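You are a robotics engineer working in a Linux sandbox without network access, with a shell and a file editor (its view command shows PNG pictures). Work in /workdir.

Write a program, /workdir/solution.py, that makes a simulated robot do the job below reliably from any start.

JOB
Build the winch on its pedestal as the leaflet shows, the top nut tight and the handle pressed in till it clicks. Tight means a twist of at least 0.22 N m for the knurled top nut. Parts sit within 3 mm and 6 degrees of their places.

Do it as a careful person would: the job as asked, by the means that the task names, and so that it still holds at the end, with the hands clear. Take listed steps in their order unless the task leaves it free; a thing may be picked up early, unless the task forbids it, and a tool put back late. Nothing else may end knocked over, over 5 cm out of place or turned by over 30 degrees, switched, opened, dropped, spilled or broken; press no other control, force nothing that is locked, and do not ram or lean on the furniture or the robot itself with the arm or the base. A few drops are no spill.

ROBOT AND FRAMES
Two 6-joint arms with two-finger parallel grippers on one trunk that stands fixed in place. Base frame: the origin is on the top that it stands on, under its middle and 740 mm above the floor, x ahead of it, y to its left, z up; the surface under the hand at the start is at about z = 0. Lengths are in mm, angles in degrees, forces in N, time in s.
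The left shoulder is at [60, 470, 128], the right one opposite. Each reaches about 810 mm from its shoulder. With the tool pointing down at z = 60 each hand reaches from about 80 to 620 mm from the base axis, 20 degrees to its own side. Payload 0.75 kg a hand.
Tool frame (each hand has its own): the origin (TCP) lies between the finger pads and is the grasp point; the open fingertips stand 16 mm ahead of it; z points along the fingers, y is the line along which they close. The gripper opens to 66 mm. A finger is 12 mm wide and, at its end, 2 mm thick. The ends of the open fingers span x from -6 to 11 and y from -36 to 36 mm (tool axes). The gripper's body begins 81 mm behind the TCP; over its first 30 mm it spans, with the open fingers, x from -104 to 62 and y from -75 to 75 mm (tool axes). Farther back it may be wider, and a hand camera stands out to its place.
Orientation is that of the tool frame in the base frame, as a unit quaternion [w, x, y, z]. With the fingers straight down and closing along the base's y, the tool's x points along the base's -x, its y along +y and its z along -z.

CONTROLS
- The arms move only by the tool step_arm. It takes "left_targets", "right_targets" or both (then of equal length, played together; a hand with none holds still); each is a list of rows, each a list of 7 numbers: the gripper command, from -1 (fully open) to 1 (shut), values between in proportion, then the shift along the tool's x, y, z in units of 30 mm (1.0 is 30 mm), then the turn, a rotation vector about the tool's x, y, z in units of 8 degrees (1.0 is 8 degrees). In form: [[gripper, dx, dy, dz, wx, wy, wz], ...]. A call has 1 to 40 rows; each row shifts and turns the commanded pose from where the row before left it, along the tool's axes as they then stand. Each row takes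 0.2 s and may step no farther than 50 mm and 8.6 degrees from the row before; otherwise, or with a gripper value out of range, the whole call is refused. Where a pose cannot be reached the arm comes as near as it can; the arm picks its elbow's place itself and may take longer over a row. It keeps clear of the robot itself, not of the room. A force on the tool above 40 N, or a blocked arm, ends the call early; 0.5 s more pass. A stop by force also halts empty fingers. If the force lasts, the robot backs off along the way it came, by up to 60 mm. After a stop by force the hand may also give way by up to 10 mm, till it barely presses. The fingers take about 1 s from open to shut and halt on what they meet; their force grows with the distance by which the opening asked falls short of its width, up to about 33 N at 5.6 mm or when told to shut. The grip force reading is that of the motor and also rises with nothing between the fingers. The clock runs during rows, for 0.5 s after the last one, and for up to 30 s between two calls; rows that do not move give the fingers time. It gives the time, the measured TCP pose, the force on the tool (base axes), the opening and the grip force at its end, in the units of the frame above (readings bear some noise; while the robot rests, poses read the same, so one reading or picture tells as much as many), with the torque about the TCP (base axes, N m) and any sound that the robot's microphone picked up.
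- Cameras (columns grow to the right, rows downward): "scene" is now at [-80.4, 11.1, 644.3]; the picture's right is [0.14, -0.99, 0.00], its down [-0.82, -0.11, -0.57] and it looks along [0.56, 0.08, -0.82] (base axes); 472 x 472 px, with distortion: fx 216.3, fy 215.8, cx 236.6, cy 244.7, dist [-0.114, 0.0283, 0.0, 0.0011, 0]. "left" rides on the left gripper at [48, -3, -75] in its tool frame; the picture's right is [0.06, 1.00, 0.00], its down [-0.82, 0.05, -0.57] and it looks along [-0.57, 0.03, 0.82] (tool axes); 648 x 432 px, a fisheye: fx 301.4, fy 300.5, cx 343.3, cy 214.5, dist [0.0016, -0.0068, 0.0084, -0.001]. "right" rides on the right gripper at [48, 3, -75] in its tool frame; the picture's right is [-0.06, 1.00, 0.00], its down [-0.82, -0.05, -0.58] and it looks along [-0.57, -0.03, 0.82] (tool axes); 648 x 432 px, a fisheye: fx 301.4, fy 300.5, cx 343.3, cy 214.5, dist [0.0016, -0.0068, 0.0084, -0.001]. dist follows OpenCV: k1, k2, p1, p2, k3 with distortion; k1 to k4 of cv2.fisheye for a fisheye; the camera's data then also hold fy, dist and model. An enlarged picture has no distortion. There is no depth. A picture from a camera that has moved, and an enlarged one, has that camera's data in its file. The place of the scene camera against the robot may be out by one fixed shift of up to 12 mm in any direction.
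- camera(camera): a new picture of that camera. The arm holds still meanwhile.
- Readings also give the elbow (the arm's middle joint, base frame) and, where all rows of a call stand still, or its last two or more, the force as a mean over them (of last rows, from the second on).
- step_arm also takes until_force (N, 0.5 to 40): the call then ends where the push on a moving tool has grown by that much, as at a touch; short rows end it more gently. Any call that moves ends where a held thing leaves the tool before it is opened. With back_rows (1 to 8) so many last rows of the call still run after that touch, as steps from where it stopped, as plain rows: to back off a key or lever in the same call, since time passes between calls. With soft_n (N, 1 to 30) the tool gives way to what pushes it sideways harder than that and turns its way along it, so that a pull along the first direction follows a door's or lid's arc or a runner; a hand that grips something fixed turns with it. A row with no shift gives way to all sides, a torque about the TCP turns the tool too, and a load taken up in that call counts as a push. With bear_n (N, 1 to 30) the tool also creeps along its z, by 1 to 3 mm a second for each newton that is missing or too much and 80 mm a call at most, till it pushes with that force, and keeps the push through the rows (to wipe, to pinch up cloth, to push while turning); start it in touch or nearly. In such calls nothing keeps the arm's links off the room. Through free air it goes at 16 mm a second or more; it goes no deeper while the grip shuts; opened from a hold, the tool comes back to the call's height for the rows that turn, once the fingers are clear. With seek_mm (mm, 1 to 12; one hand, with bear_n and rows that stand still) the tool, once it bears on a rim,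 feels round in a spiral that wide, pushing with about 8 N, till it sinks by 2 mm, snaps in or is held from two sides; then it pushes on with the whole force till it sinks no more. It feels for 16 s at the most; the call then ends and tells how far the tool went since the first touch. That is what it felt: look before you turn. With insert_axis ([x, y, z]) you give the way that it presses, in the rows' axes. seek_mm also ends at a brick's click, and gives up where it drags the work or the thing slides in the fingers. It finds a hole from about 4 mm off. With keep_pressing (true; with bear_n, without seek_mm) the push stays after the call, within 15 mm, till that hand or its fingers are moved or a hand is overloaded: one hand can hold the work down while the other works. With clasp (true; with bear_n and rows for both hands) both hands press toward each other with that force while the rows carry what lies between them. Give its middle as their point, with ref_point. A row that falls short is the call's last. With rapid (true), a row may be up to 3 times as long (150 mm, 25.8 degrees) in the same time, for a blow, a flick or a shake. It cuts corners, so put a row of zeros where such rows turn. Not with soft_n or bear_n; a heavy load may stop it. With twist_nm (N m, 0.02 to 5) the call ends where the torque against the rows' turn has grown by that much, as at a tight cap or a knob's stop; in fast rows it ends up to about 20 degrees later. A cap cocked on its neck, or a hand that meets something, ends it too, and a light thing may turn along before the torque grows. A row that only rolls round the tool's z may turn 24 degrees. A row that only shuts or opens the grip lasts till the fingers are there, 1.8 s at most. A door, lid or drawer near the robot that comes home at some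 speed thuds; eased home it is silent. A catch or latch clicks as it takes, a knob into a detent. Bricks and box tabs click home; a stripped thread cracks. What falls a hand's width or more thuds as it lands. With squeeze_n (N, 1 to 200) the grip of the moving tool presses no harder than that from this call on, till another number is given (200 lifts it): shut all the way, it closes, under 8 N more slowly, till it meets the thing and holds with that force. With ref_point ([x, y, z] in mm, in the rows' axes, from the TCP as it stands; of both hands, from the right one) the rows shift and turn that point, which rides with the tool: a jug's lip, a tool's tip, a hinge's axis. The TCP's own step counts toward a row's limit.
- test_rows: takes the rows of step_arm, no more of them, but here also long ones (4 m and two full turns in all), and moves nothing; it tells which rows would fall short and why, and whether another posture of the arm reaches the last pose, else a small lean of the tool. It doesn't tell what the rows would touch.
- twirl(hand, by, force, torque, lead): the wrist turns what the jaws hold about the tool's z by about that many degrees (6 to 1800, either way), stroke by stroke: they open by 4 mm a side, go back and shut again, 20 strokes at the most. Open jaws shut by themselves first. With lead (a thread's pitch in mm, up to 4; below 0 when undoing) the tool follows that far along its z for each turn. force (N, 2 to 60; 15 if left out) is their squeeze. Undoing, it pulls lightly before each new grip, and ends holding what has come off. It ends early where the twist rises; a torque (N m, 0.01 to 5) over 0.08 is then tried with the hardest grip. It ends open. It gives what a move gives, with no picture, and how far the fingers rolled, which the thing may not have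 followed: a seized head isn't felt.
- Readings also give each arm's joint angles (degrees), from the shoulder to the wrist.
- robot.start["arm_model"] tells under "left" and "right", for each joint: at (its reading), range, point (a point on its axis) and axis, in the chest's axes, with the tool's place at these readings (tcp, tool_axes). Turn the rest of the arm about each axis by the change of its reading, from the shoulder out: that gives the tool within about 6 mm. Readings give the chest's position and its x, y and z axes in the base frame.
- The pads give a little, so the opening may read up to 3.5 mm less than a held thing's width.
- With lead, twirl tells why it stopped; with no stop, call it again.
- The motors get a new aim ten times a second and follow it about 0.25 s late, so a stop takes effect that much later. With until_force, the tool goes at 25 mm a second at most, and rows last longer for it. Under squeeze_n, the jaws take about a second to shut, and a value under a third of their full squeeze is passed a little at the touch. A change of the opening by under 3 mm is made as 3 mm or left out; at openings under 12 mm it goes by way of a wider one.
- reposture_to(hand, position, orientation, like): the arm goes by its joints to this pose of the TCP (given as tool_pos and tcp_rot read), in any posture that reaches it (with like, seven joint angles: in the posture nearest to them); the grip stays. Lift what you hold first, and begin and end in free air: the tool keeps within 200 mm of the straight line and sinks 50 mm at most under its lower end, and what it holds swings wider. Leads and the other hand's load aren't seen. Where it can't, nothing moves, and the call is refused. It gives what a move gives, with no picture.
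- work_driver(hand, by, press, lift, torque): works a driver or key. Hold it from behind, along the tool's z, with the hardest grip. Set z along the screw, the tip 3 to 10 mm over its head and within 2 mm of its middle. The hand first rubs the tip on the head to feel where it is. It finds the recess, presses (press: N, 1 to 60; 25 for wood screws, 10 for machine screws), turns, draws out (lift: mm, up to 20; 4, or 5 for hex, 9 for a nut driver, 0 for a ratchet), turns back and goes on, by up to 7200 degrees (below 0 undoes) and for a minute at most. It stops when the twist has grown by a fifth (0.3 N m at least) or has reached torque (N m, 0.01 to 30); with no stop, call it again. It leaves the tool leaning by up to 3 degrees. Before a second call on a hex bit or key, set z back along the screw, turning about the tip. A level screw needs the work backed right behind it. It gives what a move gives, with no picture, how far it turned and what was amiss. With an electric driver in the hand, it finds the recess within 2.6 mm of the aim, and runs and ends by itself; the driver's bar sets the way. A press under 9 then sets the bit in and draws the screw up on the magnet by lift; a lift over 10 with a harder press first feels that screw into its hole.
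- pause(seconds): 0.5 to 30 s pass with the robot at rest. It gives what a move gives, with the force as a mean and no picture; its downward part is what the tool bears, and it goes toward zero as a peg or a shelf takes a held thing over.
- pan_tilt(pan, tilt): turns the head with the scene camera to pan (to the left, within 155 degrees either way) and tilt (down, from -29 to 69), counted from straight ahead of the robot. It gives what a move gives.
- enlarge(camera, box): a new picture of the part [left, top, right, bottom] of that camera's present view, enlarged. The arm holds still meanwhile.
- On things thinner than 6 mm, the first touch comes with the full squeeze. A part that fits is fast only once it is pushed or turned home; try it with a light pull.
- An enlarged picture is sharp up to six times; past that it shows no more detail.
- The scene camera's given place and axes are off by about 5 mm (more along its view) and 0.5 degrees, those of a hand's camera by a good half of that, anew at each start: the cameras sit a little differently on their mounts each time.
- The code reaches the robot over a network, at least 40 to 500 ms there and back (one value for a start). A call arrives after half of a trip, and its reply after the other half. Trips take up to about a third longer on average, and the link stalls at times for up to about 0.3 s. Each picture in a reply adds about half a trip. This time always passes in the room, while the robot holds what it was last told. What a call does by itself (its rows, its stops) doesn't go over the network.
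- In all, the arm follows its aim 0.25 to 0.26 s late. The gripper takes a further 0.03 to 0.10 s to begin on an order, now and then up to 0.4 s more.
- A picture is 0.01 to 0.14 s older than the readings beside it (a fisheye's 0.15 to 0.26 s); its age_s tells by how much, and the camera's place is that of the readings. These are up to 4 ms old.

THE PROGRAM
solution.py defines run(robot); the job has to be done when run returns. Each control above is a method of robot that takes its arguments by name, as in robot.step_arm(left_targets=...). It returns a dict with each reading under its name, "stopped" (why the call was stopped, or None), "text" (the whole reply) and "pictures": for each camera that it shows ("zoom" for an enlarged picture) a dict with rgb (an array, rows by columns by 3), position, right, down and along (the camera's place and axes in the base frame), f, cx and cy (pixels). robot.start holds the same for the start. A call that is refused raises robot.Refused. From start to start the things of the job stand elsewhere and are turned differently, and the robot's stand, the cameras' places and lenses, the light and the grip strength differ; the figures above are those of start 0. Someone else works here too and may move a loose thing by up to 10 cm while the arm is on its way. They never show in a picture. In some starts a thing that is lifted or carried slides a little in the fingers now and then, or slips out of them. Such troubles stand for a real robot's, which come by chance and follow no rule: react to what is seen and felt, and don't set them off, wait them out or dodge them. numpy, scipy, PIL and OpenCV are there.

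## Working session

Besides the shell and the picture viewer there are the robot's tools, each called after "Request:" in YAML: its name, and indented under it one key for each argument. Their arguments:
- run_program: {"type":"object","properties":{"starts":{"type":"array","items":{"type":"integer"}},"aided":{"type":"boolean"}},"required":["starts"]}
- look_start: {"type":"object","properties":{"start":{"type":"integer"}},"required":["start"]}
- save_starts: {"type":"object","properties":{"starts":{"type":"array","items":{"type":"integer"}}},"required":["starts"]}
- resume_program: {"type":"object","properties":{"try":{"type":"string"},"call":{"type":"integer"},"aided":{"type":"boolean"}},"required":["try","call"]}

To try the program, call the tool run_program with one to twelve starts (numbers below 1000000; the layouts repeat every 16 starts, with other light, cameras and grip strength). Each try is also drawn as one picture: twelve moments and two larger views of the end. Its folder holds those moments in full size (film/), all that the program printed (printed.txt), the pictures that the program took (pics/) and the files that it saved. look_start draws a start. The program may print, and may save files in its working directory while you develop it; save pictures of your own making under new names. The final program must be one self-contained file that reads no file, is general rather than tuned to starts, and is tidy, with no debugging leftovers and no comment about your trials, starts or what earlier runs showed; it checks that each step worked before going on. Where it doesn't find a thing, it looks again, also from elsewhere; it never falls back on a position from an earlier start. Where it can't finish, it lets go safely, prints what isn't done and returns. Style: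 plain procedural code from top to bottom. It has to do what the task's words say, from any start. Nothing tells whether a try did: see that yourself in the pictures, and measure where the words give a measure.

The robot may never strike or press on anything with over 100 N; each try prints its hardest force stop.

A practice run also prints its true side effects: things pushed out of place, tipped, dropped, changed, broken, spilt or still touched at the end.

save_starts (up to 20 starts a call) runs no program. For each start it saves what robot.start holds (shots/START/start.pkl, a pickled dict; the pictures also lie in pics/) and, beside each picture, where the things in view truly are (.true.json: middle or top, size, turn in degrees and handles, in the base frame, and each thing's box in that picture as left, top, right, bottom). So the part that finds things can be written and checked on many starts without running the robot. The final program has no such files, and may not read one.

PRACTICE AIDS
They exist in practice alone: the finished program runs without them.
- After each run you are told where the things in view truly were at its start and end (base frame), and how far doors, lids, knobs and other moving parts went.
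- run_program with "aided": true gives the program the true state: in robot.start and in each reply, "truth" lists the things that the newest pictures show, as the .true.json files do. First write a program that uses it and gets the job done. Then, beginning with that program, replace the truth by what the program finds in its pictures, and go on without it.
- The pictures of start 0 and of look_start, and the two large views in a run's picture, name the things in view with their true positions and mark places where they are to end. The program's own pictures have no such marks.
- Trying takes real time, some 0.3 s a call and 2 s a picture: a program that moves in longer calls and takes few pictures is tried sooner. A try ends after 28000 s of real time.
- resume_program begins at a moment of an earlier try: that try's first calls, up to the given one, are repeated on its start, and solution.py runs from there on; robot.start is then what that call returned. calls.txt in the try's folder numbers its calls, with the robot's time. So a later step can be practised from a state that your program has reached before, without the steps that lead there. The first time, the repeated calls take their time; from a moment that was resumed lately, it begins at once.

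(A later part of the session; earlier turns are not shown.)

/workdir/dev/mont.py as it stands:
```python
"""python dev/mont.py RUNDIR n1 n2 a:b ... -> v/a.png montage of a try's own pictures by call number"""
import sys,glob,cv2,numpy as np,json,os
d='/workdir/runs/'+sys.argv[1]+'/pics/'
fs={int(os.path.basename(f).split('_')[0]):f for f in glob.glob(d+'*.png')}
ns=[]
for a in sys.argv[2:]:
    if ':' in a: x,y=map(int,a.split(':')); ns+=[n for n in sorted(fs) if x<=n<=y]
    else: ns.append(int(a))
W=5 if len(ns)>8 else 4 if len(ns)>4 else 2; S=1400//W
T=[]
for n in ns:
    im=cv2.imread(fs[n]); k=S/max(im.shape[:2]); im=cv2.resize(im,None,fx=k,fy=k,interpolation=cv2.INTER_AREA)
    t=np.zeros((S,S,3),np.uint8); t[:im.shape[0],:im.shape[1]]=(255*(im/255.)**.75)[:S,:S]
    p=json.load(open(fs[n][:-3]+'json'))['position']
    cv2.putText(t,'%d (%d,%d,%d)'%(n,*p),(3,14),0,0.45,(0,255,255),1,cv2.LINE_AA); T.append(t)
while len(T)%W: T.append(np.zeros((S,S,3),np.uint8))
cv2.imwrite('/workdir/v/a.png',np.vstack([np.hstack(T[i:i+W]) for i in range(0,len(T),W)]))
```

```bash
cd /workdir; for d in runs/050_* runs/051_*; do echo $d $(grep -c 'stroke drum' $d/log.txt) $(grep -c 'stroke feeder' $d/log.txt) $(grep -c 'stroke handle' $d/log.txt); done; grep -h -E 'stroke drum|inspect drum|PLAN drum|STATE step1[0-4]' runs/051_start56/log.txt runs/051_start66/log.txt | cut -c1-170
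```

```text
runs/050_start56 0 0 0
runs/050_start57 1 1 1
runs/050_start58 3 0 1
runs/050_start59 0 0 1
runs/050_start60 2 0 1
runs/050_start61 9 0 1
runs/050_start62 6 0 2
runs/050_start63 2 0 3
runs/051_start56 3 0 1
runs/051_start64 5 0 1
runs/051_start65 2 1 1
runs/051_start66 2 0 2
runs/051_start67 2 0 3
runs/051_start68 1 0 1
runs/051_start69 6 1 0
runs/051_start70 2 1 1
[ 928  554 p130] STATE step10 t=928.40
[ 928  560 p130] PLAN drum [392.87 295.61   0.37] left lean -80 score 33.8 {'seat_spin': 0.0, 'release': 1.0} 
[1035  610 p136] inspect drum True [-0.62  1.61 -0.24 -0.   -0.    3.35]
[1035  610 p136] STATE step11 t=1035.30
[1138  664 p144] STATE step12 t=1138.80
[1138  664 p144] PLAN drum [386.91 103.55  27.  ] left lean -80 score 23.0 {'angle': 20.0} 
[1159  675 p145] stroke drum 20.0 19.87 None [ 0.1  0.  -0.3] [0.07, 0.01, 0.04]
[1169  681 p146] inspect drum True [ 1.24  0.49 -1.17 -0.   -0.   -3.21]
[1169  681 p146] PLAN drum [386.91 103.55  27.  ] left lean -80 score 20.0 {'angle': 3.3425579829483496} 
[1188  691 p147] stroke drum 3.34 3.38 None [-0.4  0.6  1. ] [0.02, -0.09, 0.0]
[1197  696 p148] inspect drum True [ 0.58  1.5  -0.83 -0.   -0.    0.45]
[1302  742 p156] STATE step13 t=1302.70
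[1302  742 p156] PLAN drum [386.91 103.55  27.  ] left lean -80 score 26.0 {'angle': -23.83131943595353} 
[1327  758 p157] stroke drum -23.83 -23.88 None [ 0.3 -1.2  0. ] [0.02, 0.08, -0.01]
[1337  764 p158] inspect drum True [ 0.08  0.47 -0.91 -0.   -0.    0.82]
[1397  795 p163] STATE step14 t=1397.20
[ 822  492 p130] STATE step10 t=822.20
[ 822  499 p130] PLAN drum [309.5  150.8    0.44] left lean -80 score 30.4 {'seat_spin': 0.0, 'release': 1.0} 
[ 927  551 p136] inspect drum True [-0.19  1.23 -0.71  0.   -0.   -1.46]
[ 927  551 p136] STATE step11 t=927.40
[ 981  572 p141] STATE step12 t=981.40
[ 981  573 p141] PLAN drum [339.78 -45.45  27.  ] right lean -80 score 23.0 {'angle': -20.0} 
[1003  583 p142] stroke drum -20.0 -19.8 None [-0.2 -0.9  1.8] [0.02, 0.0, 0.02]
[1012  588 p143] inspect drum True [ 0.28  0.98 -1.42 -0.   -0.    0.38]
[1120  644 p151] STATE step13 t=1120.20
[1120  645 p151] PLAN drum [339.78 -45.45  27.  ] left lean -80 score 19.9 {'angle': 20.878677450497293} 
[1141  656 p152] stroke drum 20.88 20.81 None [ 0.7 -1.  -0.5] [-0.03, 0.04, 0.03]
[1151  662 p153] inspect drum True [ 0.66  0.39 -0.65 -0.   -0.   -0.25]
[1226  702 p158] STATE step14 t=1226.00
```

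```bash
cd /workdir; grep -h -E 'stroke drum|inspect drum|PLAN drum|STATE step1[1-4]|measure drum.*refined|gripped drum' runs/050_start61/log.txt | cut -c1-150 | sed -n 3,70p;  grep -h -E 'stroke drum|inspect drum|PLAN drum|STATE step1[1-4]' runs/050_start62/log.txt  runs/051_start69/log.txt | cut -c1-110
```

```text
[ 177  182 p78] measure drum [ 4.82  0.36 -0.38  0.   -0.   10.01] 0.75 541 refined
[ 177  183 p78] measure drum [ 4.73 -0.79 -0.38  0.   -0.    1.63] 0.76 541 refined
[ 177  184 p78] measure drum [-3.98 -0.54 -0.54 -0.   -0.    9.35] 0.67 527 refined
[ 177  185 p78] measure drum [ 1.56 -0.23 -0.57 -0.   -0.   21.02] 0.66 527 refined
[ 177  185 p78] measure drum [ 0.46 -4.27  0.79  0.   -0.    3.27] 0.77 548 refined
[ 177  186 p78] measure drum [-1.2  -3.87  0.8   0.   -0.   -1.8 ] 0.77 548 refined
[ 177  187 p78] measure drum [-5.24  4.05  0.69  0.   -0.   15.45] 0.22 375 refined
[ 177  188 p78] measure drum [-0.78  0.64 -0.25 -0.   -0.   84.85] 0.25 518 refined
[ 177  188 p78] measure drum [ 0.87 -2.56  0.18  0.   -0.   -9.46] 0.21 537 refined
[ 177  189 p78] measure drum [ 5.6   6.16  0.12 -0.   -0.   62.4 ] 0.11 535 refined
[ 869  569 p146] PLAN drum [307.86 368.28  -0.38] left lean -80 score 32.8 {'seat_spin': 0.0, 'release': 1.0} 
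[ 889  575 p147] measure drum [-0.42 -1.08 -0.49  0.    0.   -0.39] 0.71 503 refined
[ 896  578 p148] measure drum [-0.02  0.27 -0.09 -0.    0.    0.  ] 0.56 263 refined
[ 905  580 p148] gripped drum 56.2 31.0 [-0.19 -0.4   0.1  -0.07  0.14 -0.43]
[ 980  620 p152] measure drum [ 0.11 -0.35 -1.53  0.    0.    1.65] 0.67 357 refined
[ 980  620 p152] inspect drum True [ 0.11 -0.35 -1.53  0.    0.    1.65]
[ 980  620 p152] STATE step11 t=980.50
[1030  640 p157] STATE step12 t=1030.70
[1030  640 p157] PLAN drum [327.21  50.09  27.  ] left lean -80 score 23.0 {'angle': 20.0} 
[1041  644 p158] measure drum [-1.12 -1.35 -1.48 -0.   -0.    0.  ] 0.63 245 refined
[1052  648 p158] gripped drum 56.2 30.4 [ 1.04  0.27  0.58  0.07  0.55 -0.1 ]
[1054  650 p158] stroke drum 20.0 20.06 None [ 1.3  0.3 -0.3] [0.06, -0.04, 0.01]
[1063  654 p159] measure drum [ 0.9   0.65 -1.44  0.   -0.   -2.54] 0.77 333 refined
[1063  654 p159] inspect drum True [ 0.9   0.65 -1.44  0.   -0.   -2.54]
[1063  654 p159] PLAN drum [327.21  50.09  27.  ] left lean -80 score 20.0 {'angle': 2.4721046614487108} 
[1074  658 p160] measure drum [-0.2   1.2  -1.23  0.    0.    0.  ] 0.71 259 refined
[1082  661 p160] gripped drum 56.5 31.5 [ 0.3   0.26 -0.34 -0.53  0.57  0.21]
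[1083  662 p160] stroke drum 2.47 2.68 None [ 0.2 -0.1  0.6] [-0.07, 0.03, 0.05]
[1092  666 p161] measure drum [ 0.21  0.8  -1.17  0.   -0.    5.67] 0.76 347 refined
[1092  666 p161] inspect drum True [ 0.21  0.8  -1.17  0.   -0.    5.67]
[1092  666 p161] PLAN drum [327.21  50.09  27.  ] left lean -80 score 20.0 {'angle': -5.886063913688048} 
[1100  669 p162] measure drum [-0.41  0.66 -1.44 -0.    0.    0.  ] 0.71 260 refined
[1106  672 p162] gripped drum 57.1 30.8 [ 0.1   0.47 -0.54  0.2  -0.15  0.01]
[1108  673 p162] stroke drum -5.89 -5.92 None [-0.9 -0.6 -0.6] [0.02, -0.06, -0.03]
[1117  678 p163] measure drum [-0.13 -0.14 -1.06  0.    0.   -1.52] 0.71 367 refined
[1117  678 p163] inspect drum True [-0.13 -0.14 -1.06  0.    0.   -1.52]
[1216  717 p171] STATE step13 t=1216.10
[1216  717 p171] PLAN drum [327.21  50.09  27.  ] left lean -80 score 23.7 {'angle': -20.088554259919462} 
[1225  721 p172] measure drum [-0.83 -0.41 -1.52 -0.    0.    0.  ] 0.71 262 refined
[1234  724 p172] gripped drum 57.0 30.8 [ 0.17 -0.12  0.6  -0.16  0.09  0.02]
[1236  727 p172] stroke drum -20.09 -19.86 None [ 1.4  0.1 -1.4] [0.01, 0.01, -0.02]
[1246  732 p173] measure drum [ 0.88 -0.11 -1.13  0.   -0.    1.67] 0.71 347 refined
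[1246  732 p173] inspect drum True [ 0.88 -0.11 -1.13  0.   -0.    1.67]
[1246  732 p173] PLAN drum [327.21  50.09  27.  ] left lean -80 score 20.0 {'angle': -1.895358176092472} 
[1255  735 p174] measure drum [ 0.33 -0.8  -1.77 -0.   -0.    0.  ] 0.59 263 refined
[1263  738 p174] gripped drum 56.5 30.5 [ 0.17 -0.02 -0.16  0.07  0.62 -0.06]
[1264  739 p174] stroke drum -1.9 -1.99 None [ 0.  -0.9  0.3] [0.02, 0.0, 0.02]
[1273  743 p175] measure drum [ 1.35 -0.99 -1.48  0.   -0.    3.08] 0.72 323 refined
[1273  743 p175] inspect drum True [ 1.35 -0.99 -1.48  0.   -0.    3.08]
[1273  743 p175] PLAN drum [327.21  50.09  27.  ] left lean -80 score 20.0 {'angle': -2.986448451375466} 
[1280  746 p176] measure drum [ 0.23 -0.99 -1.4  -0.   -0.    0.  ] 0.54 253 refined
[1288  749 p176] gripped drum 56.2 31.2 [-0.06 -0.33 -0.15  0.06  0.34 -0.29]
[1289  751 p176] stroke drum -2.99 -3.14 None [ 0.2 -0.3  0. ] [0.0, 0.0, -0.03]
[1299  755 p177] measure drum [ 0.93 -0.98 -1.55  0.   -0.   -3.48] 0.7 350 refined
[1299  755 p177] inspect drum True [ 0.93 -0.98 -1.55  0.   -0.   -3.48]
[1299  755 p177] PLAN drum [327.21  50.09  27.  ] left lean -80 score 20.0 {'angle': 3.6302655280204874} 
[1306  758 p178] measure drum [-0.19 -1.06 -1.48 -0.   -0.    0.  ] 0.64 260 refined
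[1316  762 p178] gripped drum 56.9 31.0 [-0.13 -0.37  0.35  0.23  0.34 -0.92]
[1318  763 p178] stroke drum 3.63 3.83 None [-1.6  1.8  1.5] [-0.02, 0.03, 0.05]
[1327  767 p179] measure drum [ 0.71 -0.96 -1.53  0.   -0.    2.63] 0.8 334 refined
[1327  767 p179] inspect drum True [ 0.71 -0.96 -1.53  0.   -0.    2.63]
[1327  767 p179] PLAN drum [327.21  50.09  27.  ] left lean -80 score 20.0 {'angle': -2.8243877846066994} 
[1334  770 p180] measure drum [-0.31 -1.83 -1.43 -0.   -0.    0.  ] 0.62 259 refined
[1347  774 p180] gripped drum 56.2 30.7 [ 0.28  0.48  0.1  -0.27  0.04  0.55]
[1348  775 p180] stroke drum -2.82 -2.64 None [-0.4  0.6  0.8] [0.0, -0.02, 0.0]
[1358  779 p181] measure drum [ 1.16 -0.95 -1.45  0.   -0.   -7.27] 0.72 347 refined
[1358  779 p181] inspect drum True [ 1.16 -0.95 -1.45  0.   -0.   -7.27]
[1358  779 p181] PLAN drum [327.21  50.09  27.  ] left lean -80 score 20.0 {'angle': 7.078843246456756} 
[1030  609 p154] PLAN drum [356.57 192.73   0.74] left lean -80 score 33.8 {'seat_spin': 180.0, 'release': 1.0
[1144  662 p160] inspect drum True [ 0.61  1.47 -0.63 -0.    0.    6.55]
[1144  662 p160] STATE step11 t=1144.30
[1144  662 p160] PLAN drum [372.76  -1.26  27.  ] left lean -80 score 31.3 {'angle': 50.0} 
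[1172  674 p161] stroke drum 50.0 49.95 None [-0.2  2.2 -0.3] [-0.02, -0.07, -0.09]
[1182  678 p162] inspect drum True [ 0.8   0.41  1.95 -0.    0.   -4.14]
[1182  678 p162] PLAN drum [372.76  -1.26  27.  ] left lean -80 score 20.0 {'angle': 4.189173589901316} 
[1207  688 p163] stroke drum 4.19 4.1 None [ 0.3 -0.1 -0.2] [0.03, 0.1, 0.03]
[1216  693 p164] inspect drum True [ 1.02  0.14 -0.28 -0.    0.   -2.13]
[1216  693 p164] PLAN drum [372.76  -1.26  27.  ] left lean -80 score 20.0 {'angle': 2.218075743544915} 
[1232  699 p165] stroke drum 2.22 2.01 None [-0.9  1.7  0. ] [0.02, -0.06, -0.09]
[1242  703 p166] inspect drum True [ 1.43 -0.02 -0.28 -0.   -0.   -0.7 ]
[1376  767 p176] STATE step12 t=1376.00
[1431  788 p181] STATE step13 t=1431.00
[1431  788 p181] PLAN drum [372.76  -1.26  27.  ] left lean -80 score 29.7 {'angle': -50.0} 
[1459  801 p182] stroke drum -50.0 -50.1 None [0.8 0.1 0.9] [-0.03, -0.11, -0.04]
[1469  806 p183] inspect drum True [ 0.89  1.02 -0.57 -0.    0.    6.5 ]
[1469  806 p183] PLAN drum [372.76  -1.26  27.  ] left lean -80 score 23.0 {'angle': -12.035499796963734} 
[1494  816 p184] stroke drum -12.04 -11.74 None [-1.1  1.   2.5] [0.08, -0.07, 0.08]
[1503  820 p185] inspect drum True [ 0.25 -0.64 -0.16 -0.    0.   -2.84]
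[1503  820 p185] PLAN drum [372.76  -1.26  27.  ] left lean -80 score 20.0 {'angle': 2.5428563144961913} 
[1527  829 p186] stroke drum 2.54 2.74 None [-2.8  3.8  1.8] [0.02, 0.04, 0.0]
[1537  833 p187] inspect drum True [ 1.4  -0.5   0.12 -0.   -0.   -1.45]
[1606  863 p192] STATE step14 t=1606.50
[1350  852 p210] PLAN drum [377.3  185.94   0.62] left lean -80 score 33.8 {'seat_spin': 0.0, 'release': 1.0} 
[1481  921 p216] inspect drum True [-1.16  1.28 -1.03  0.   -0.   -1.98]
[1481  921 p216] STATE step11 t=1481.70
[1610 1010 p224] STATE step12 t=1610.40
[1610 1011 p224] PLAN drum [391.3   -3.34  27.  ] left lean -80 score 19.7 {'angle': 40.0} 
[1635 1023 p225] stroke drum 40.0 40.04 None [ 0.2 -0.6  0.3] [-0.05, -0.02, 0.01]
[1645 1028 p226] inspect drum True [-1.51  1.2  -0.27  0.   -0.    1.01]
[1645 1028 p226] PLAN drum [391.3   -3.34  27.  ] right lean -80 score 20.0 {'angle': 8.956683320081481} 
[1674 1039 p227] stroke drum 8.96 8.71 None [-0.1  0.1  0.6] [-0.05, -0.09, -0.02]
[1684 1044 p228] inspect drum True [ 0.14  0.09 -0.95 -0.   -0.   -0.36]
[1804 1109 p236] STATE step13 t=1804.30
[1804 1109 p236] PLAN drum [391.3   -3.34  27.  ] right lean -80 score 20.8 {'angle': -20.0} 
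[1831 1120 p237] stroke drum -20.0 -19.83 None [ 0.3 -0.2 -1.1] [0.02, 0.0, 0.06]
[1841 1124 p238] inspect drum True [ 1.23  0.5  -0.86  0.   -0.    1.04]
[1841 1124 p238] PLAN drum [391.3   -3.34  27.  ] right lean -80 score 20.2 {'angle': -20.0} 
[1858 1133 p239] stroke drum -20.0 -19.96 None [-1.7 -2.   0.3] [0.0, 0.02, 0.0]
[1868 1138 p240] inspect drum True [ 1.15  0.39 -0.87 -0.   -0.    0.31]
[1868 1138 p240] PLAN drum [391.3   -3.34  27.  ] right lean -80 score 20.0 {'angle': -8.959885820496893} 
[1894 1148 p241] stroke drum -8.96 -9.05 None [-0.3  0.  -2.2] [0.07, -0.01, -0.05]
[1903 1153 p242] inspect drum True [ 0.3  -0.33 -0.88 -0.   -0.    2.89]
[1903 1153 p242] PLAN drum [391.3   -3.34  27.  ] right lean -80 score 19.3 {'angle': -2.8048227420629956} 
[1919 1160 p243] stroke drum -2.8 -2.69 None [0.2 1.  0.1] [0.06, 0.02, 0.01]
[1928 1164 p244] inspect drum True [ 0.23  0.1  -1.03  0.   -0.   -0.21]
[1991 1190 p249] STATE step14 t=1991.90
```

```bash
cd /workdir; ls runs/051_start64/pics | sed 's/^[0-9]*_//' | sort | uniq -c; ls runs/051_start64 runs/052_start202/film; python dev/mont.py 052_start202 $(ls runs/052_start202/pics | grep png | sed 's/_.*//' | sort -n | awk '$1>900 && $1<1150' | head -35 | tr '\n' ' ')
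```

```text
      1 left.json
      1 left.png
      1 right.json
      1 right.png
      2 scene.json
      2 scene.png
    236 zoom.json
    236 zoom.png
runs/051_start64:
calls.txt
film
film.png
fit
log.txt
pics
pk
printed.txt
solution.py
step00.pkl
step01.pkl
step02.pkl
step03.pkl
step04.pkl
step05.pkl
step06.pkl
step07.pkl
step08.pkl
step09.pkl
step10.pkl
step11.pkl
step12.pkl
step13.pkl
step14.pkl
step15.pkl
step16.pkl
step17.pkl
step18.pkl
step19.pkl
trouble2220.pkl
trouble966.pkl
views.pkl
views_990.pkl

runs/052_start202/film:
00_0s.png
01_52s.png
02_164s.png
03_299s.png
04_464s.png
05_721s.png
06_1115s.png
07_1378s.png
08_1718s.png
09_2138s.png
10_2942s.png
11_3319s.png
```

View /workdir/v/a.png

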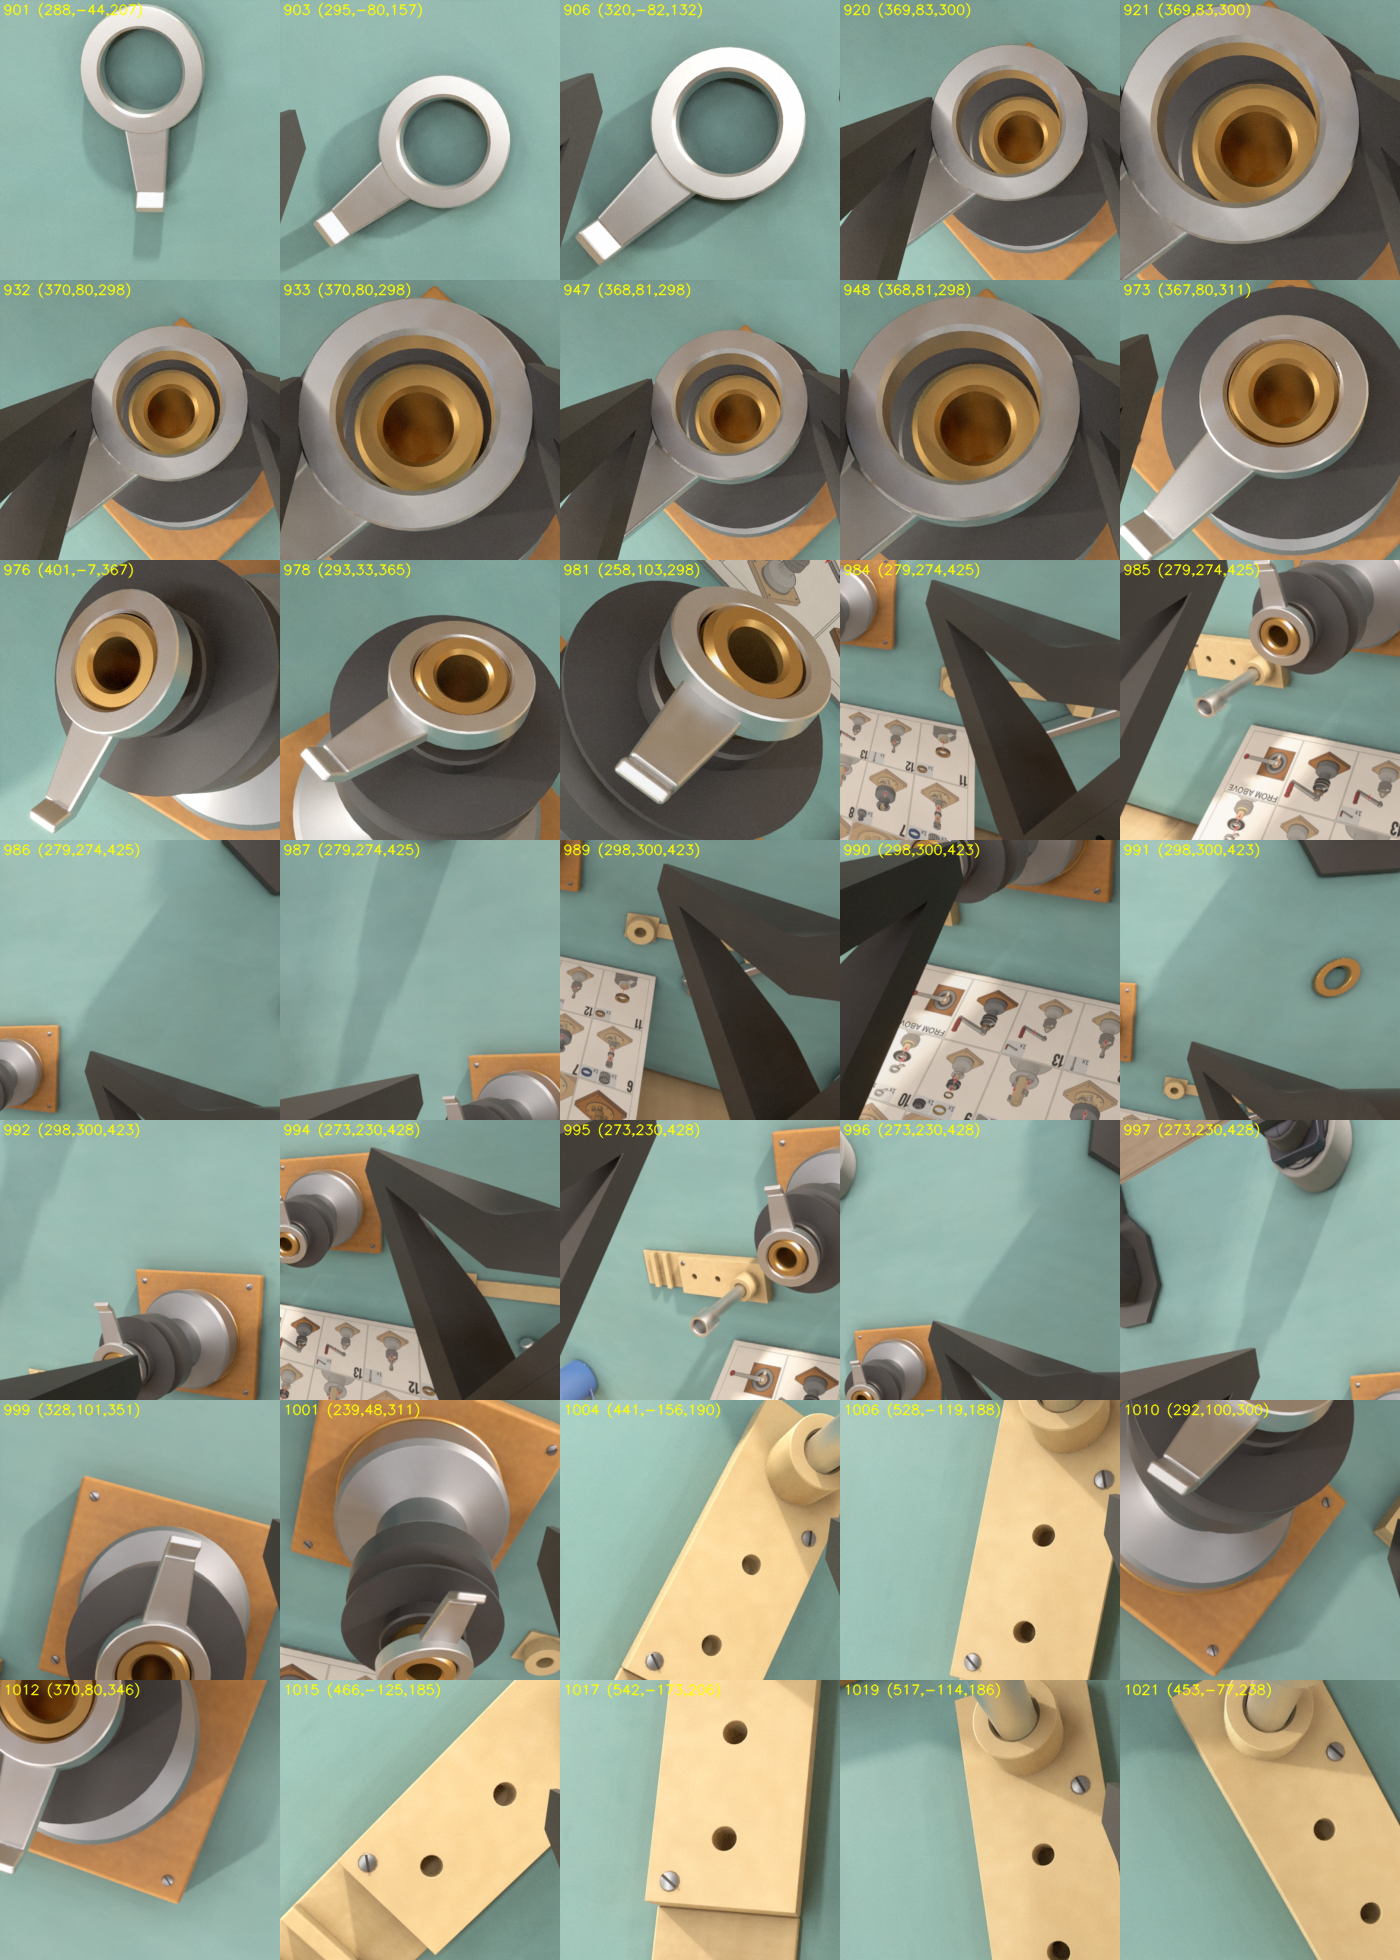

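```bash
cd /workdir; cat dev/lg.sh; awk '/STATE step16/,/STATE step17/' runs/051_start67/log.txt | grep -v -E 'measure .* (refined|recognise|judge|any_pose|<genexpr>)$' | cut -c1-160 | head -70
```

```text
#!/bin/sh
# lg.sh RUN START FROM TO [all]   (at most 70 lines)
f=/workdir/runs/$(printf %03d $1)_start$2/log.txt
if [ -z "$5" ]; then X="guess|sight|\] arm |  press|  slide|measure|  push|stops so far|at grip|\] over|\] find"; else X="guess|sight|\] arm |stops so far"; fi
grep '^\[' $f | grep -v -E "$X" | awk -v a=$3 -v b=$4 '{s=$0; sub(/^\[ */,"",s); split(s,p," "); if (p[1]+0>=a && p[1]+0<=b) print}' | cut -c1-170 | head -${N:-70}
[1389  796 p169] STATE step16 t=1389.90
[1389  801 p169] PLAN feeder [ 396.56 -391.34    0.44] right lean -30 score 23.8 {'seat_spin': 0.0, 'release': 1.0} 
[1402  805 p170] closely feeder 0.77 [ 0.73  0.09  0.73  0.   -0.   -0.55]
[1411  809 p171] at grip 0 [ 0.46  0.25 -0.19  0.09 -0.14 -0.01]
[1413  810 p171] gripped feeder 44.4 33.0 [ 0.23  0.08 -0.29 -0.07 -0.1   0.08]
[1420  815 p172] measure feeder [ 0.18  0.21 -0.62  0.04 -0.27 -0.87] 0.8 212 gauge_hold
[1428  819 p173] over 3 [ 0.32 -0.02  0.28 -0.39 -0.07 -0.09]
[1429  820 p173]   press [ 0.52  0.55  5.14 -0.1  -0.17 -0.1 ] [ 0.01 -0.02 -3.71] [-1.7 -1.8 -1.1]
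[1431  821 p173]   press [ 0.21  0.84  2.23 -0.14 -0.07 -0.1 ] [-0.53 -0.82  0.56] [-1.1 -1.8 -2.2]
[1432  821 p173]   press [-0.4   0.19  0.4  -0.31 -0.03 -0.02] [-0.68 -1.08  0.71] [-0.1 -1.2 -2.6]
[1432  821 p173] in at attempt 0
[1434  822 p173]   slide [ 0.01  0.96  7.75  0.37 -0.39 -0.04] [-1.6, -2.8, 3.0]
[1436  823 p173]   press [ 0.01  0.86  7.75  0.37 -0.39 -0.04] [-0.03 -0.96 -3.2 ] [-1.  -0.8  1.8]
[1437  823 p173]   press [ 0.01  0.86  7.75  0.37 -0.39 -0.04] [-0.06 -1.55 -5.39] [ 0.3 -0.2  5.3]
[1439  824 p173]   press [ 0.01  0.86  7.75  0.37 -0.39 -0.04] [-0.06 -1.53 -5.4 ] [-0.6 -0.6  3.9]
[1440  825 p173]   press [ 0.06  0.89  7.7   0.5  -0.49  0.11] [ 0.65 -1.15 -9.93] [-0.6 -0.6  5.9]
[1444  827 p174] inspect feeder False [ 0.  0.  0.  0.  0. -0.]
[1450  830 p175] inspect feeder False [ 0.  0.  0.  0.  0. -0.]
[1454  833 p176] inspect feeder False [ 0.  0.  0.  0.  0. -0.]
[1458  835 p177] inspect feeder False [ 0.  0.  0.  0.  0. -0.]
[1458  835 p177] TROUBLE the feeder is not on its seat 
[1458  835 p177] STATE trouble1458 t=1458.60
[1488  977 p191] pin down feeder [334.  -22.  164.5] [337.47 -17.33 154.03] lean 91.24 share 0.2
[1524 1096 p193] pin down feeder [386.  -18.  187.6] [377.19   1.71 182.16] lean 16.97 share 0.62
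[1524 1097 p193] PLAN feeder [376.51   0.59 177.86] left lean 40 score 29.3 {'seat_spin': 0.0, 'release': 1.0} 
[1565 1107 p194] closely feeder 0.63 [-0.72 -0.2  -0.36  0.96 -1.03 -0.11]
[1581 1112 p195] at grip 5 [-0.21 -0.15 -0.26 -0.14  0.18  0.17]
[1583 1113 p195] gripped feeder 45.1 33.6 [-0.28  0.05 -0.13 -0.14  0.18  0.17]
[1587 1115 p196] measure feeder [-0.08 -0.04 -0.26 -0.53 -0.58  0.25] 0.78 215 gauge_hold
[1595 1119 p197] over 3 [-0.03 -0.27  0.39  0.17 -0.23  0.1 ]
[1597 1120 p197]   press [-0.28  0.67  3.24  0.92  0.    0.36] [ 0.25 -1.1   1.19] [-1.   2.9 -1.3]
[1598 1120 p197]   press [-0.17 -0.26  0.32  0.67 -0.    0.35] [ 0.18 -0.98  0.67] [-0.4  2.4 -1.5]
[1598 1120 p197] in at attempt 0
[1600 1121 p197]   slide [-0.4  -0.35 -1.59  0.14 -0.12 -0.02] [-0.8, 1.2, -2.0]
[1603 1123 p198] inspect feeder True [-0.8  -0.51 -0.07 -0.   -0.    0.  ]
[1603 1123 p198] STATE step17 t=1603.50
```

```bash
cd /workdir; grep -h TROUBLE runs/04[6-9]_*/log.txt runs/05[01]_*/log.txt | sed 's/^\[[^]]*\] TROUBLE //' | cut -c1-60 | sort | uniq -c | sort -rn; grep -h 'in at attempt' runs/05[01]_*/log.txt | awk '{print $NF}' | sort -n | uniq -c
```

```text
     29 the feeder was let fall
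     22 the flat jaw was let fall
     16 the pin was let fall
     14 the spindle was let fall
     14 the handle was let fall
     12 the fingers did not shut well on the washer 
     12 the fingers did not shut well on the handle 
     12 the fingers did not shut well on the drum 
     11 the left camera cannot get a look
      9 no hand can take the feeder
      9 no flat jaw is to be seen
      9 no deep jaw is to be seen
      8 the drum was let fall
      8 the deep jaw was let fall
      6 the pawl is not on its seat 
      5 the handle slipped out 
      4 the fingers do not get round the pawl 
      4 the fingers do not get round the handle
      3 the pin slipped out 
      3 the pawl slipped out 
      3 the pawl is not where it was 
      3 the pawl is not under the hand 
      3 the gear slipped out 
      3 the cage slipped out 
      2 the spindle is not under the hand
      2 the pin is not where it was
      2 the nut slipped out 
      2 the handle is not where it was 
      2 the handle is not where it was
      2 the flat jaw is not where it was
      2 the feeder slipped out 
      2 the feeder is not under the hand
      1 the spacer slipped out 
      1 the ring slipped out 
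      1 the ring does not go in 
      1 the pin is not where it was 
      1 the pin is not under the hand
      1 the left arm was stopped on its way: out of reach 
      1 the handle slipped out
      1 the handle is not under the hand
      1 the flat jaw slipped out 
      1 the fingers do not get round the spindle
      1 the fingers do not get round the handle 
      1 the fingers did not shut well on the pawl 
      1 the feeder slipped out
      1 the feeder is not on its seat 
      1 the drum is not where it was 
      1 the drum is not under the hand 
      1 the drum is not seen on its seat 
      1 the deep jaw is not where it was
      1 the cage is not under the hand 
      1 no clear way for the left arm 
    292 0
     14 1
      1 2
```

```bash
cd /workdir; cat > /tmp/sh.py <<'E'
import glob,re,collections
R=collections.defaultdict(list)
for f in sorted(glob.glob('runs/04[89]_*/log.txt')+glob.glob('runs/05[01]_*/log.txt')):
    L=open(f).read().split('\n'); on=False
    for l in L:
        if 'in at attempt' in l: on=True; last=None; n=0
        elif on and ('  slide' in l or '  press' in l):
            last=float(re.findall(r'\] +(?:slide|press) \[([^]]*)\]',l)[0].split()[2]); n+='  press' in l
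        elif on and '] inspect' in l:
            k=l.split('inspect ')[1].split(); on=False
            if last is not None: R[k[0]+(k[1] if k[1] not in('True','False') else '')].append((last,n,'True' in l,f[5:16]))
        elif on and 'TROUBLE' in l: on=False
for k,v in R.items(): print(k,len(v),'pressed',sum(x[1]>0 for x in v),[x for x in v if x[0]>2.2 or not x[2]])
E
python /tmp/sh.py; cat src/20_arm.py
```

```text
pin 48 pressed 44 [(3.19, 4, True, '048_start52')]
gear 48 pressed 43 [(4.09, 4, True, '048_start54'), (2.54, 4, True, '051_start70')]
washer 23 pressed 9 []
cage 46 pressed 24 [(-2.61, 0, False, '048_start51'), (-2.35, 0, False, '051_start67')]
spacer 23 pressed 7 []
drum 23 pressed 18 [(3.49, 4, True, '048_start50'), (5.01, 11, True, '048_start54')]
deepjaw 22 pressed 15 []
ring 21 pressed 21 []
flatjaw 22 pressed 13 []
feeder 23 pressed 13 [(7.7, 4, False, '051_start67')]
spindle 22 pressed 16 []
# ---------------------------------------------------------------- the arms' kinematics

def chain(h, q):
    """The elbow, wrist and tool frames at joint angles q."""
    q = np.asarray(q, float)
    s = TURN_SIGN[h]
    elbow = shift(*SHOULDER[h]) @ about(2, s * q[..., 0]) @ about(1, q[..., 1]) @ shift(*UPPER_ARM)
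    wrist = elbow @ about(1, q[..., 2]) @ shift(0, 0, FOREARM)
    tool = wrist @ about(2, s * q[..., 3]) @ about(1, q[..., 4]) @ about(2, s * q[..., 5])
    return elbow, wrist, tool @ shift(0, 0, HAND_LENGTH)


def solve_chain(h, tool):
    """The joint angles of a tool frame; not-a-number beyond the reach."""
    s = TURN_SIGN[h]
    w = tool[..., :3, 3] - HAND_LENGTH * tool[..., :3, 2] - SHOULDER[h]
    upper, offset = norm(UPPER_ARM), np.degrees(np.arctan2(UPPER_ARM[0], UPPER_ARM[2]))
    d = norm(w, axis=-1)
    with np.errstate(invalid='ignore'):
        at_shoulder = np.degrees(np.arccos((upper ** 2 + d ** 2 - FOREARM ** 2) / (2 * upper * d)))
        at_elbow = np.degrees(np.arccos((upper ** 2 + FOREARM ** 2 - d ** 2) / (2 * upper * FOREARM)))
    lift = np.degrees(np.arccos(w[..., 2] / d)) - at_shoulder - offset
    bend = 180 - at_elbow + offset
    m = about(1, -lift - bend) @ about(2, -heading(w)) @ tool
    return np.stack([s * heading(w), lift, bend, s * heading(m[..., :2, 2]), lean_of(m),
                     s * heading(m[..., 2, :2] * [-1, 1])], -1)


def camera_pose(h, q, errors=None):
    """Where a hand's camera truly is at the joint readings q."""
    e = ARM[h]['errors'] if errors is None else errors
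    return shift(*e[6:9]) @ chain(h, q + e[:6])[2] @ ARM[h]['mount'] @ pose(e[9:])


def hand_pose(h, q=None):
    """Where the fingers truly are, now or at the joint readings q."""
    return camera_pose(h, ARM[h]['q'] if q is None else q) @ inv(ARM[h]['eye'])


def joints_for(h, hand):
    """The joint readings at which the fingers truly are at this pose."""
    e = ARM[h]['errors']
    tool = shift(*-e[6:9]) @ hand @ ARM[h]['eye'] @ inv(ARM[h]['mount'] @ pose(e[9:]))
    return solve_chain(h, tool) - e[:6]


def joint_room(q):
    """The degrees left to the nearest joint limit, or till the wrist is over the shoulder; below zero out of reach."""
    lift, bend = np.radians(q[..., 1]), np.radians(q[..., 2])
    outward = UPPER_ARM[0] * np.cos(lift) + UPPER_ARM[2] * np.sin(lift) + FOREARM * np.sin(lift + bend)
    room = np.minimum(q - JOINT_RANGE[0], JOINT_RANGE[1] - q).min(-1)
    return np.nan_to_num(np.minimum(room, (outward - 70) / 4), nan=-90)


def droop(h, q):
    """How far each joint's command lies from its reading at rest, and the friction's play about that."""
    elbow, wrist, tool = chain(h, q + np.eye(7, 6, -1))
    heights = [elbow[:, 2, 3], wrist[:, 2, 3], carry(tool, (-15, 0, -105))[:, 2], carry(tool, (3, 0, 15))[:, 2]]
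    energy = np.r_[LINK_WEIGHTS, ARM[h]['weight']] @ heights
    sag = SOFTNESS * (energy[1:] - energy[0])
    return sag, PLAY[0] + PLAY[1] * abs(sag)


# ---------------------------------------------------------------- moving

def take_readings(reply):
    JOB['clicked'] |= bool(re.search('heard:.*(click|snap)', reply['text']))
    for h, arm in ARM.items():
        tool = shift(*reply[h + '_tool_pos'])
        tool[:3, :3] = Rotation.from_quat(np.roll(reply[h + '_tcp_rot'], -1)).as_matrix()
        arm['q'] = solve_chain(h, tool)
        if joint_room(arm['q']) < -20:
            arm['q'] = np.delete(reply[h + '_joint angles'], 2)
        arm['tool'] = tool
        arm['width'], arm['force'] = reply[h + '_grip_width'], np.array(reply[h + '_force'])
        arm['reply'] = reply  #D


def play(h, aims, **options):
    """Commands a list of joint angles, one a row. Returns why the arm stopped, or None."""
    arm = ARM[h]
    for first in range(0, len(aims), 40):
        part = [arm['aim']] + list(aims[first:first + 40])
        tools = chain(h, part)[2]
        steps = [six_of(inv(a) @ b) / [30, 30, 30, 8, 8, 8] for a, b in zip(tools, tools[1:])]
        rows = [[arm['grip']] + np.where(abs(step) < 1e-9, 0, step).tolist() for step in steps]
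        reply = JOB['robot'].step_arm(**{h + '_targets': rows}, **options)
        arm['aim'] = part[-1]
        take_readings(reply)
        note_call(h, reply)  #D
        stopped = reply['stopped'] or ('out of reach' if 'out of reach' in reply['text'] else None)
        if stopped:
            arm['aim'], arm['adrift'] = arm['q'] + droop(h, arm['q'])[0], True
        if arm['thing'] and ('left the tool' in reply['text'] or arm['width'] < 3):
            kind = arm['thing']['kind']
            part_with(h, pose_of(arm['thing']), 'lost')
            raise Trouble('the %s slipped out' % kind)
        if stopped:
            return stopped
    return None


def spaced(h, way, pace=1.0):
    """Rows along a way of joint angles, each within what a row may step."""
    way = np.array(way)
    fine = np.vstack([way[:1]] + [np.linspace(a, b, 13)[1:] for a, b in zip(way, way[1:])])
    tools = chain(h, fine)[2]
    far = norm(np.diff(tools[:, :3, 3], axis=0), axis=1)
    turned = np.degrees(norm(np.diff(tools[:, :3, :3], axis=0), axis=(1, 2))) / np.sqrt(2)
    cost = np.max([far / 42, turned / 7.5, abs(np.diff(fine, axis=0)).max(1) / 12], 0) / pace
    total = np.r_[0, np.cumsum(cost + 1e-9)]
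    marks = np.linspace(0, total[-1], int(total[-1]) + 2)[1:]
    return list(np.stack([np.interp(marks, total, column) for column in fine.T], 1))


def follow(h, way, pace=1.0, wait=2, **options):
    """Leads the joints' readings along a way, allowing for sag and friction. At the end each joint is aimed at the
    middle of its play, where it does not creep."""
    arm = ARM[h]
    bias = np.clip(arm['bias'], -1, 1)
    aims, last = [arm['aim']], arm['q']
    for q in way:
        sag, slack = droop(h, q)
        aims.append(q + sag + bias + slack * np.clip((q - last) / 0.3, -1, 1))
        last = q
    stopped = play(h, spaced(h, aims, pace) + aims[-1:] * wait + [last + sag + bias], **options)
    lag = aims[-1] - arm['q'] - sag
    arm['bias'] = bias / 2 if stopped else np.clip(bias, lag - slack, lag + slack)
    return stopped


def line(h, start, goal):
    """The joint readings along a straight move of the hand."""
    change = gap(start, goal)
    count = 1 + int(max(norm(change[:3]) / 12, norm(change[3:]) / 5))
    return joints_for(h, np.array([nudged(start, change * k / count) for k in range(1, count + 1)]))


def glide(h, goal, pace=0.5, wait=2):
    way = line(h, hand_pose(h), goal)
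    if joint_room(way).min() < -3:
        raise Trouble('the %s arm cannot reach' % h)
    return follow(h, way, pace, wait)


def withdraw(h, goal):
    """Draws the hand back toward a pose, as far as the arm reaches."""
    way = line(h, hand_pose(h), goal)
    way = way[:np.r_[joint_room(way) < min(-3, joint_room(ARM[h]['q']) - 1), True].argmax()]
    if len(way):
        follow(h, way, 0.3)


def creep(h, goal, point, tolerance):
    """One small correction toward a hand pose. Friction and the motors' jitter make every joint that moves
    miss a little, so only those move that are worth it; the others are aimed at the middle of their play."""
    arm = ARM[h]
    q = arm['q']
    sag, slack = droop(h, q)
    miss, effect = slopes(lambda x: gap(goal, hand_pose(h, x), point) / tolerance, q)
    best = None
    for moving in JOINT_SETS:
        part = effect * moving
        change = -np.linalg.solve(part.T @ part + 0.3 * np.eye(6), part.T @ miss)
        cost = norm(miss + effect @ change) ** 2 + norm(part * JITTER) ** 2
        if best is None or cost < best[0]:
            best = cost, change
    rest = q + best[1] + sag + arm['bias']
    aim = rest + slack * np.sign(best[1].round(4))
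    stopped = play(h, spaced(h, [arm['aim'], aim], 0.25) + [aim] * 2 + [rest])
    lag, moved = aim - arm['q'] - sag, arm['q'] - q
    bias = np.where(abs(moved) > 0.08, 0.5 * (arm['bias'] + lag - slack * np.sign(moved)), arm['bias'])
    arm['bias'] = np.clip(bias, lag - slack, lag + slack)
    note_creep(h, best[1], moved, arm['bias'])  #D
    return stopped


def settle(h, goal, point=(0, 0, 0), across=0.5, up=1.0, turn=0.8, tries=12):
    """Brings a point of the hand to its place at this pose. Tells whether it got within the tolerances."""
    tolerance = np.array([across, across, up, turn, turn, turn])
    for attempt in range(tries + 1):
        miss = gap(goal, hand_pose(h), point) / tolerance
        note_settle(h, attempt, miss * tolerance)  #D
        if max(norm(miss[:2]), abs(miss[2:]).max()) < 1 + 0.6 * attempt / tries:
            return True
        if attempt == tries or creep(h, goal, point, tolerance):
            return False


def set_fingers(h, width):
    """Opens the fingers to a width; at 0 they shut on what is between them."""
    arm = ARM[h]
    grip = float(np.clip(1 - width / 33, -1, 1))
    if grip != arm['grip']:
        arm['grip'] = grip
        play(h, [arm['aim']] * 2)


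def reposture(h, q):
    """Goes by the robot's own joint move, after which the commanded pose is known exactly."""
    tool = chain(h, q)[2]
    take_readings(JOB['robot'].reposture_to(
        hand=h, position=tool[:3, 3].tolist(), like=np.insert(q, 2, 0).tolist(),
        orientation=np.roll(Rotation.from_matrix(tool[:3, :3]).as_quat(), 1).tolist()))
    ARM[h].update(aim=np.array(q, float), adrift=False)
```

```bash
cd /workdir; grep -n -A8 'def grounded' src/*.py; cat dev/fake.py | head -80; cat src/10_geometry.py | grep -E '^def|"""'
```

```text
src/65_survey.py:98:def grounded(kind, poses):
src/65_survey.py-99-    """Poses raised or lowered till the part just touches the top."""
src/65_survey.py-100-    balls = part_balls(kind)
src/65_survey.py-101-    return shift(0, 0, (balls[:, 3] - carry(poses, balls[:, :3])[..., 2]).max(-1)) @ poses
src/65_survey.py-102-
src/65_survey.py-103-
src/65_survey.py-104-def ways_to_rest(kind, lying):
src/65_survey.py-105-    turns = about(2, np.arange(0, 360, 6 if kind in FURNITURE else 15))
src/65_survey.py-106-    if kind == 'handle':
"""a crude stand-in for the robot (blank pictures, measure() returns its guess), to shake out bugs"""
import pickle,sys,os,numpy as np
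FK=os.environ.get('FK','/tmp/fk'); os.makedirs(FK,exist_ok=True); os.chdir(FK)
if os.path.exists('log.txt'): os.remove('log.txt')
G={'__name__':'sol'}; exec(compile(open('/workdir/solution.py').read(),'solution.py','exec'),G); globals().update({k:v for k,v in G.items() if k!='__name__'})
DBG['keep']=False
class Robot:
    class Refused(Exception): pass
    def __init__(s,n,state=None):
        s.start=pickle.load(open(f'/workdir/shots/{n}/start.pkl','rb')); s.t=0; s.calls=0; s.pics=0; s.rows=0; s.w={h:66. for h in HANDS}; s.cmd={}; s.twist=0
        for h in HANDS:
            if state: s.cmd[h]=chain(h,state[h]['aim'])[2]
            else:
                q=np.delete(s.start[h+'_joint angles'],2); s.cmd[h]=chain(h,q+droop(h,q)[0])[2]
        if state: s.start.update(s.reply())
        s.start.setdefault('truth',[])
    def reply(s,stopped=None):
        r=dict(time_s=s.t,stopped=stopped,text='',truth=[])
        for h in HANDS:
            a=solve_chain(h,s.cmd[h]); assert np.isfinite(a).all(),'out of reach'
            q=a-droop(h,a)[0]; q=a-droop(h,q)[0]; T=chain(h,q)[2]
            r.update({h+'_tool_pos':T[:3,3].tolist(),h+'_tcp_rot':np.roll(Rotation.from_matrix(T[:3,:3]).as_quat(),1).tolist(),h+'_grip_width':s.w[h],h+'_force':[0,0,0],h+'_moment':[0,0,0],h+'_finger_force':0,h+'_joint angles':np.insert(q,2,0).tolist()})
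        return r
    def step_arm(s,left_targets=None,right_targets=None,**k):
        s.calls+=1; stopped=None
        if 'twist_nm' in k and s.twist>=8: return s.reply('twist')
        for h,rows in (('left',left_targets),('right',right_targets)):
            if not rows: continue
            assert 1<=len(rows)<=40
            for row in rows:
                d=np.array(row[1:])*[30,30,30,8,8,8]; assert np.isfinite(d).all() and norm(d[:3])<=50 and norm(d[3:])<=8.6 and abs(row[0])<=1,d
                s.cmd[h]=s.cmd[h]@pose(d); s.t+=0.2; s.rows+=1
            w=33*(1-row[0])
            if w<1:
                w=(s.w[h] if ARM[h]['thing'] else getattr(s,'want',1.5)-1.5) if s.w[h]>3 else 0
            s.w[h]=w
        if 'twist_nm' in k:
            s.twist+=1
        s.t+=0.5; return s.reply(stopped)
    def reposture_to(s,hand,position,orientation,like=None):
        T=shift(*position); T[:3,:3]=Rotation.from_quat(np.roll(orientation,-1)).as_matrix(); s.cmd[hand]=T; s.calls+=1; return s.reply()
    def camera(s,camera,box=None):
        s.pics+=1; return dict(s.reply(),pictures={camera:dict(s.start['pictures'][camera])})
    enlarge=camera
    def pan_tilt(s,pan,tilt): return s.reply()
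    def pause(s,seconds): return s.reply()
def patch():
    for k in('feared','absent','tried'): JOB.setdefault(k,[])
    for t in JOB['things']:
        t['step']=next((s for s in STEPS if s==t.get('step')),None)
def blind():
    G['measure']=lambda pictures,thing,*a,**k:(pose_of(thing),0.9)
def about(axis, degrees):
    """The turn about the x, y or z axis (0, 1, 2)."""
def tumbled(roll, pitch, turn):
def shift(x, y, z):
def pose(six):
    """The pose of a shift and a rotation vector."""
def six_of(m):
def combined(*values):
    """Every combination of some lists of values, as one flat array for each list."""
def carry(m, points):
    """Points taken through a pose."""
def nudged(m, six, point=(0, 0, 0)):
    """A pose shifted, and turned about a point of its own, along the outer axes."""
def gap(a, b, point=(0, 0, 0)):
    """The nudge that takes pose a to pose b."""
def wrap(degrees):
def heading(v):
def lean_of(m):
    """How far a pose's z axis is from upright."""
def slopes(function, x, step=0.01):
    """A function's value and its derivatives."""
```

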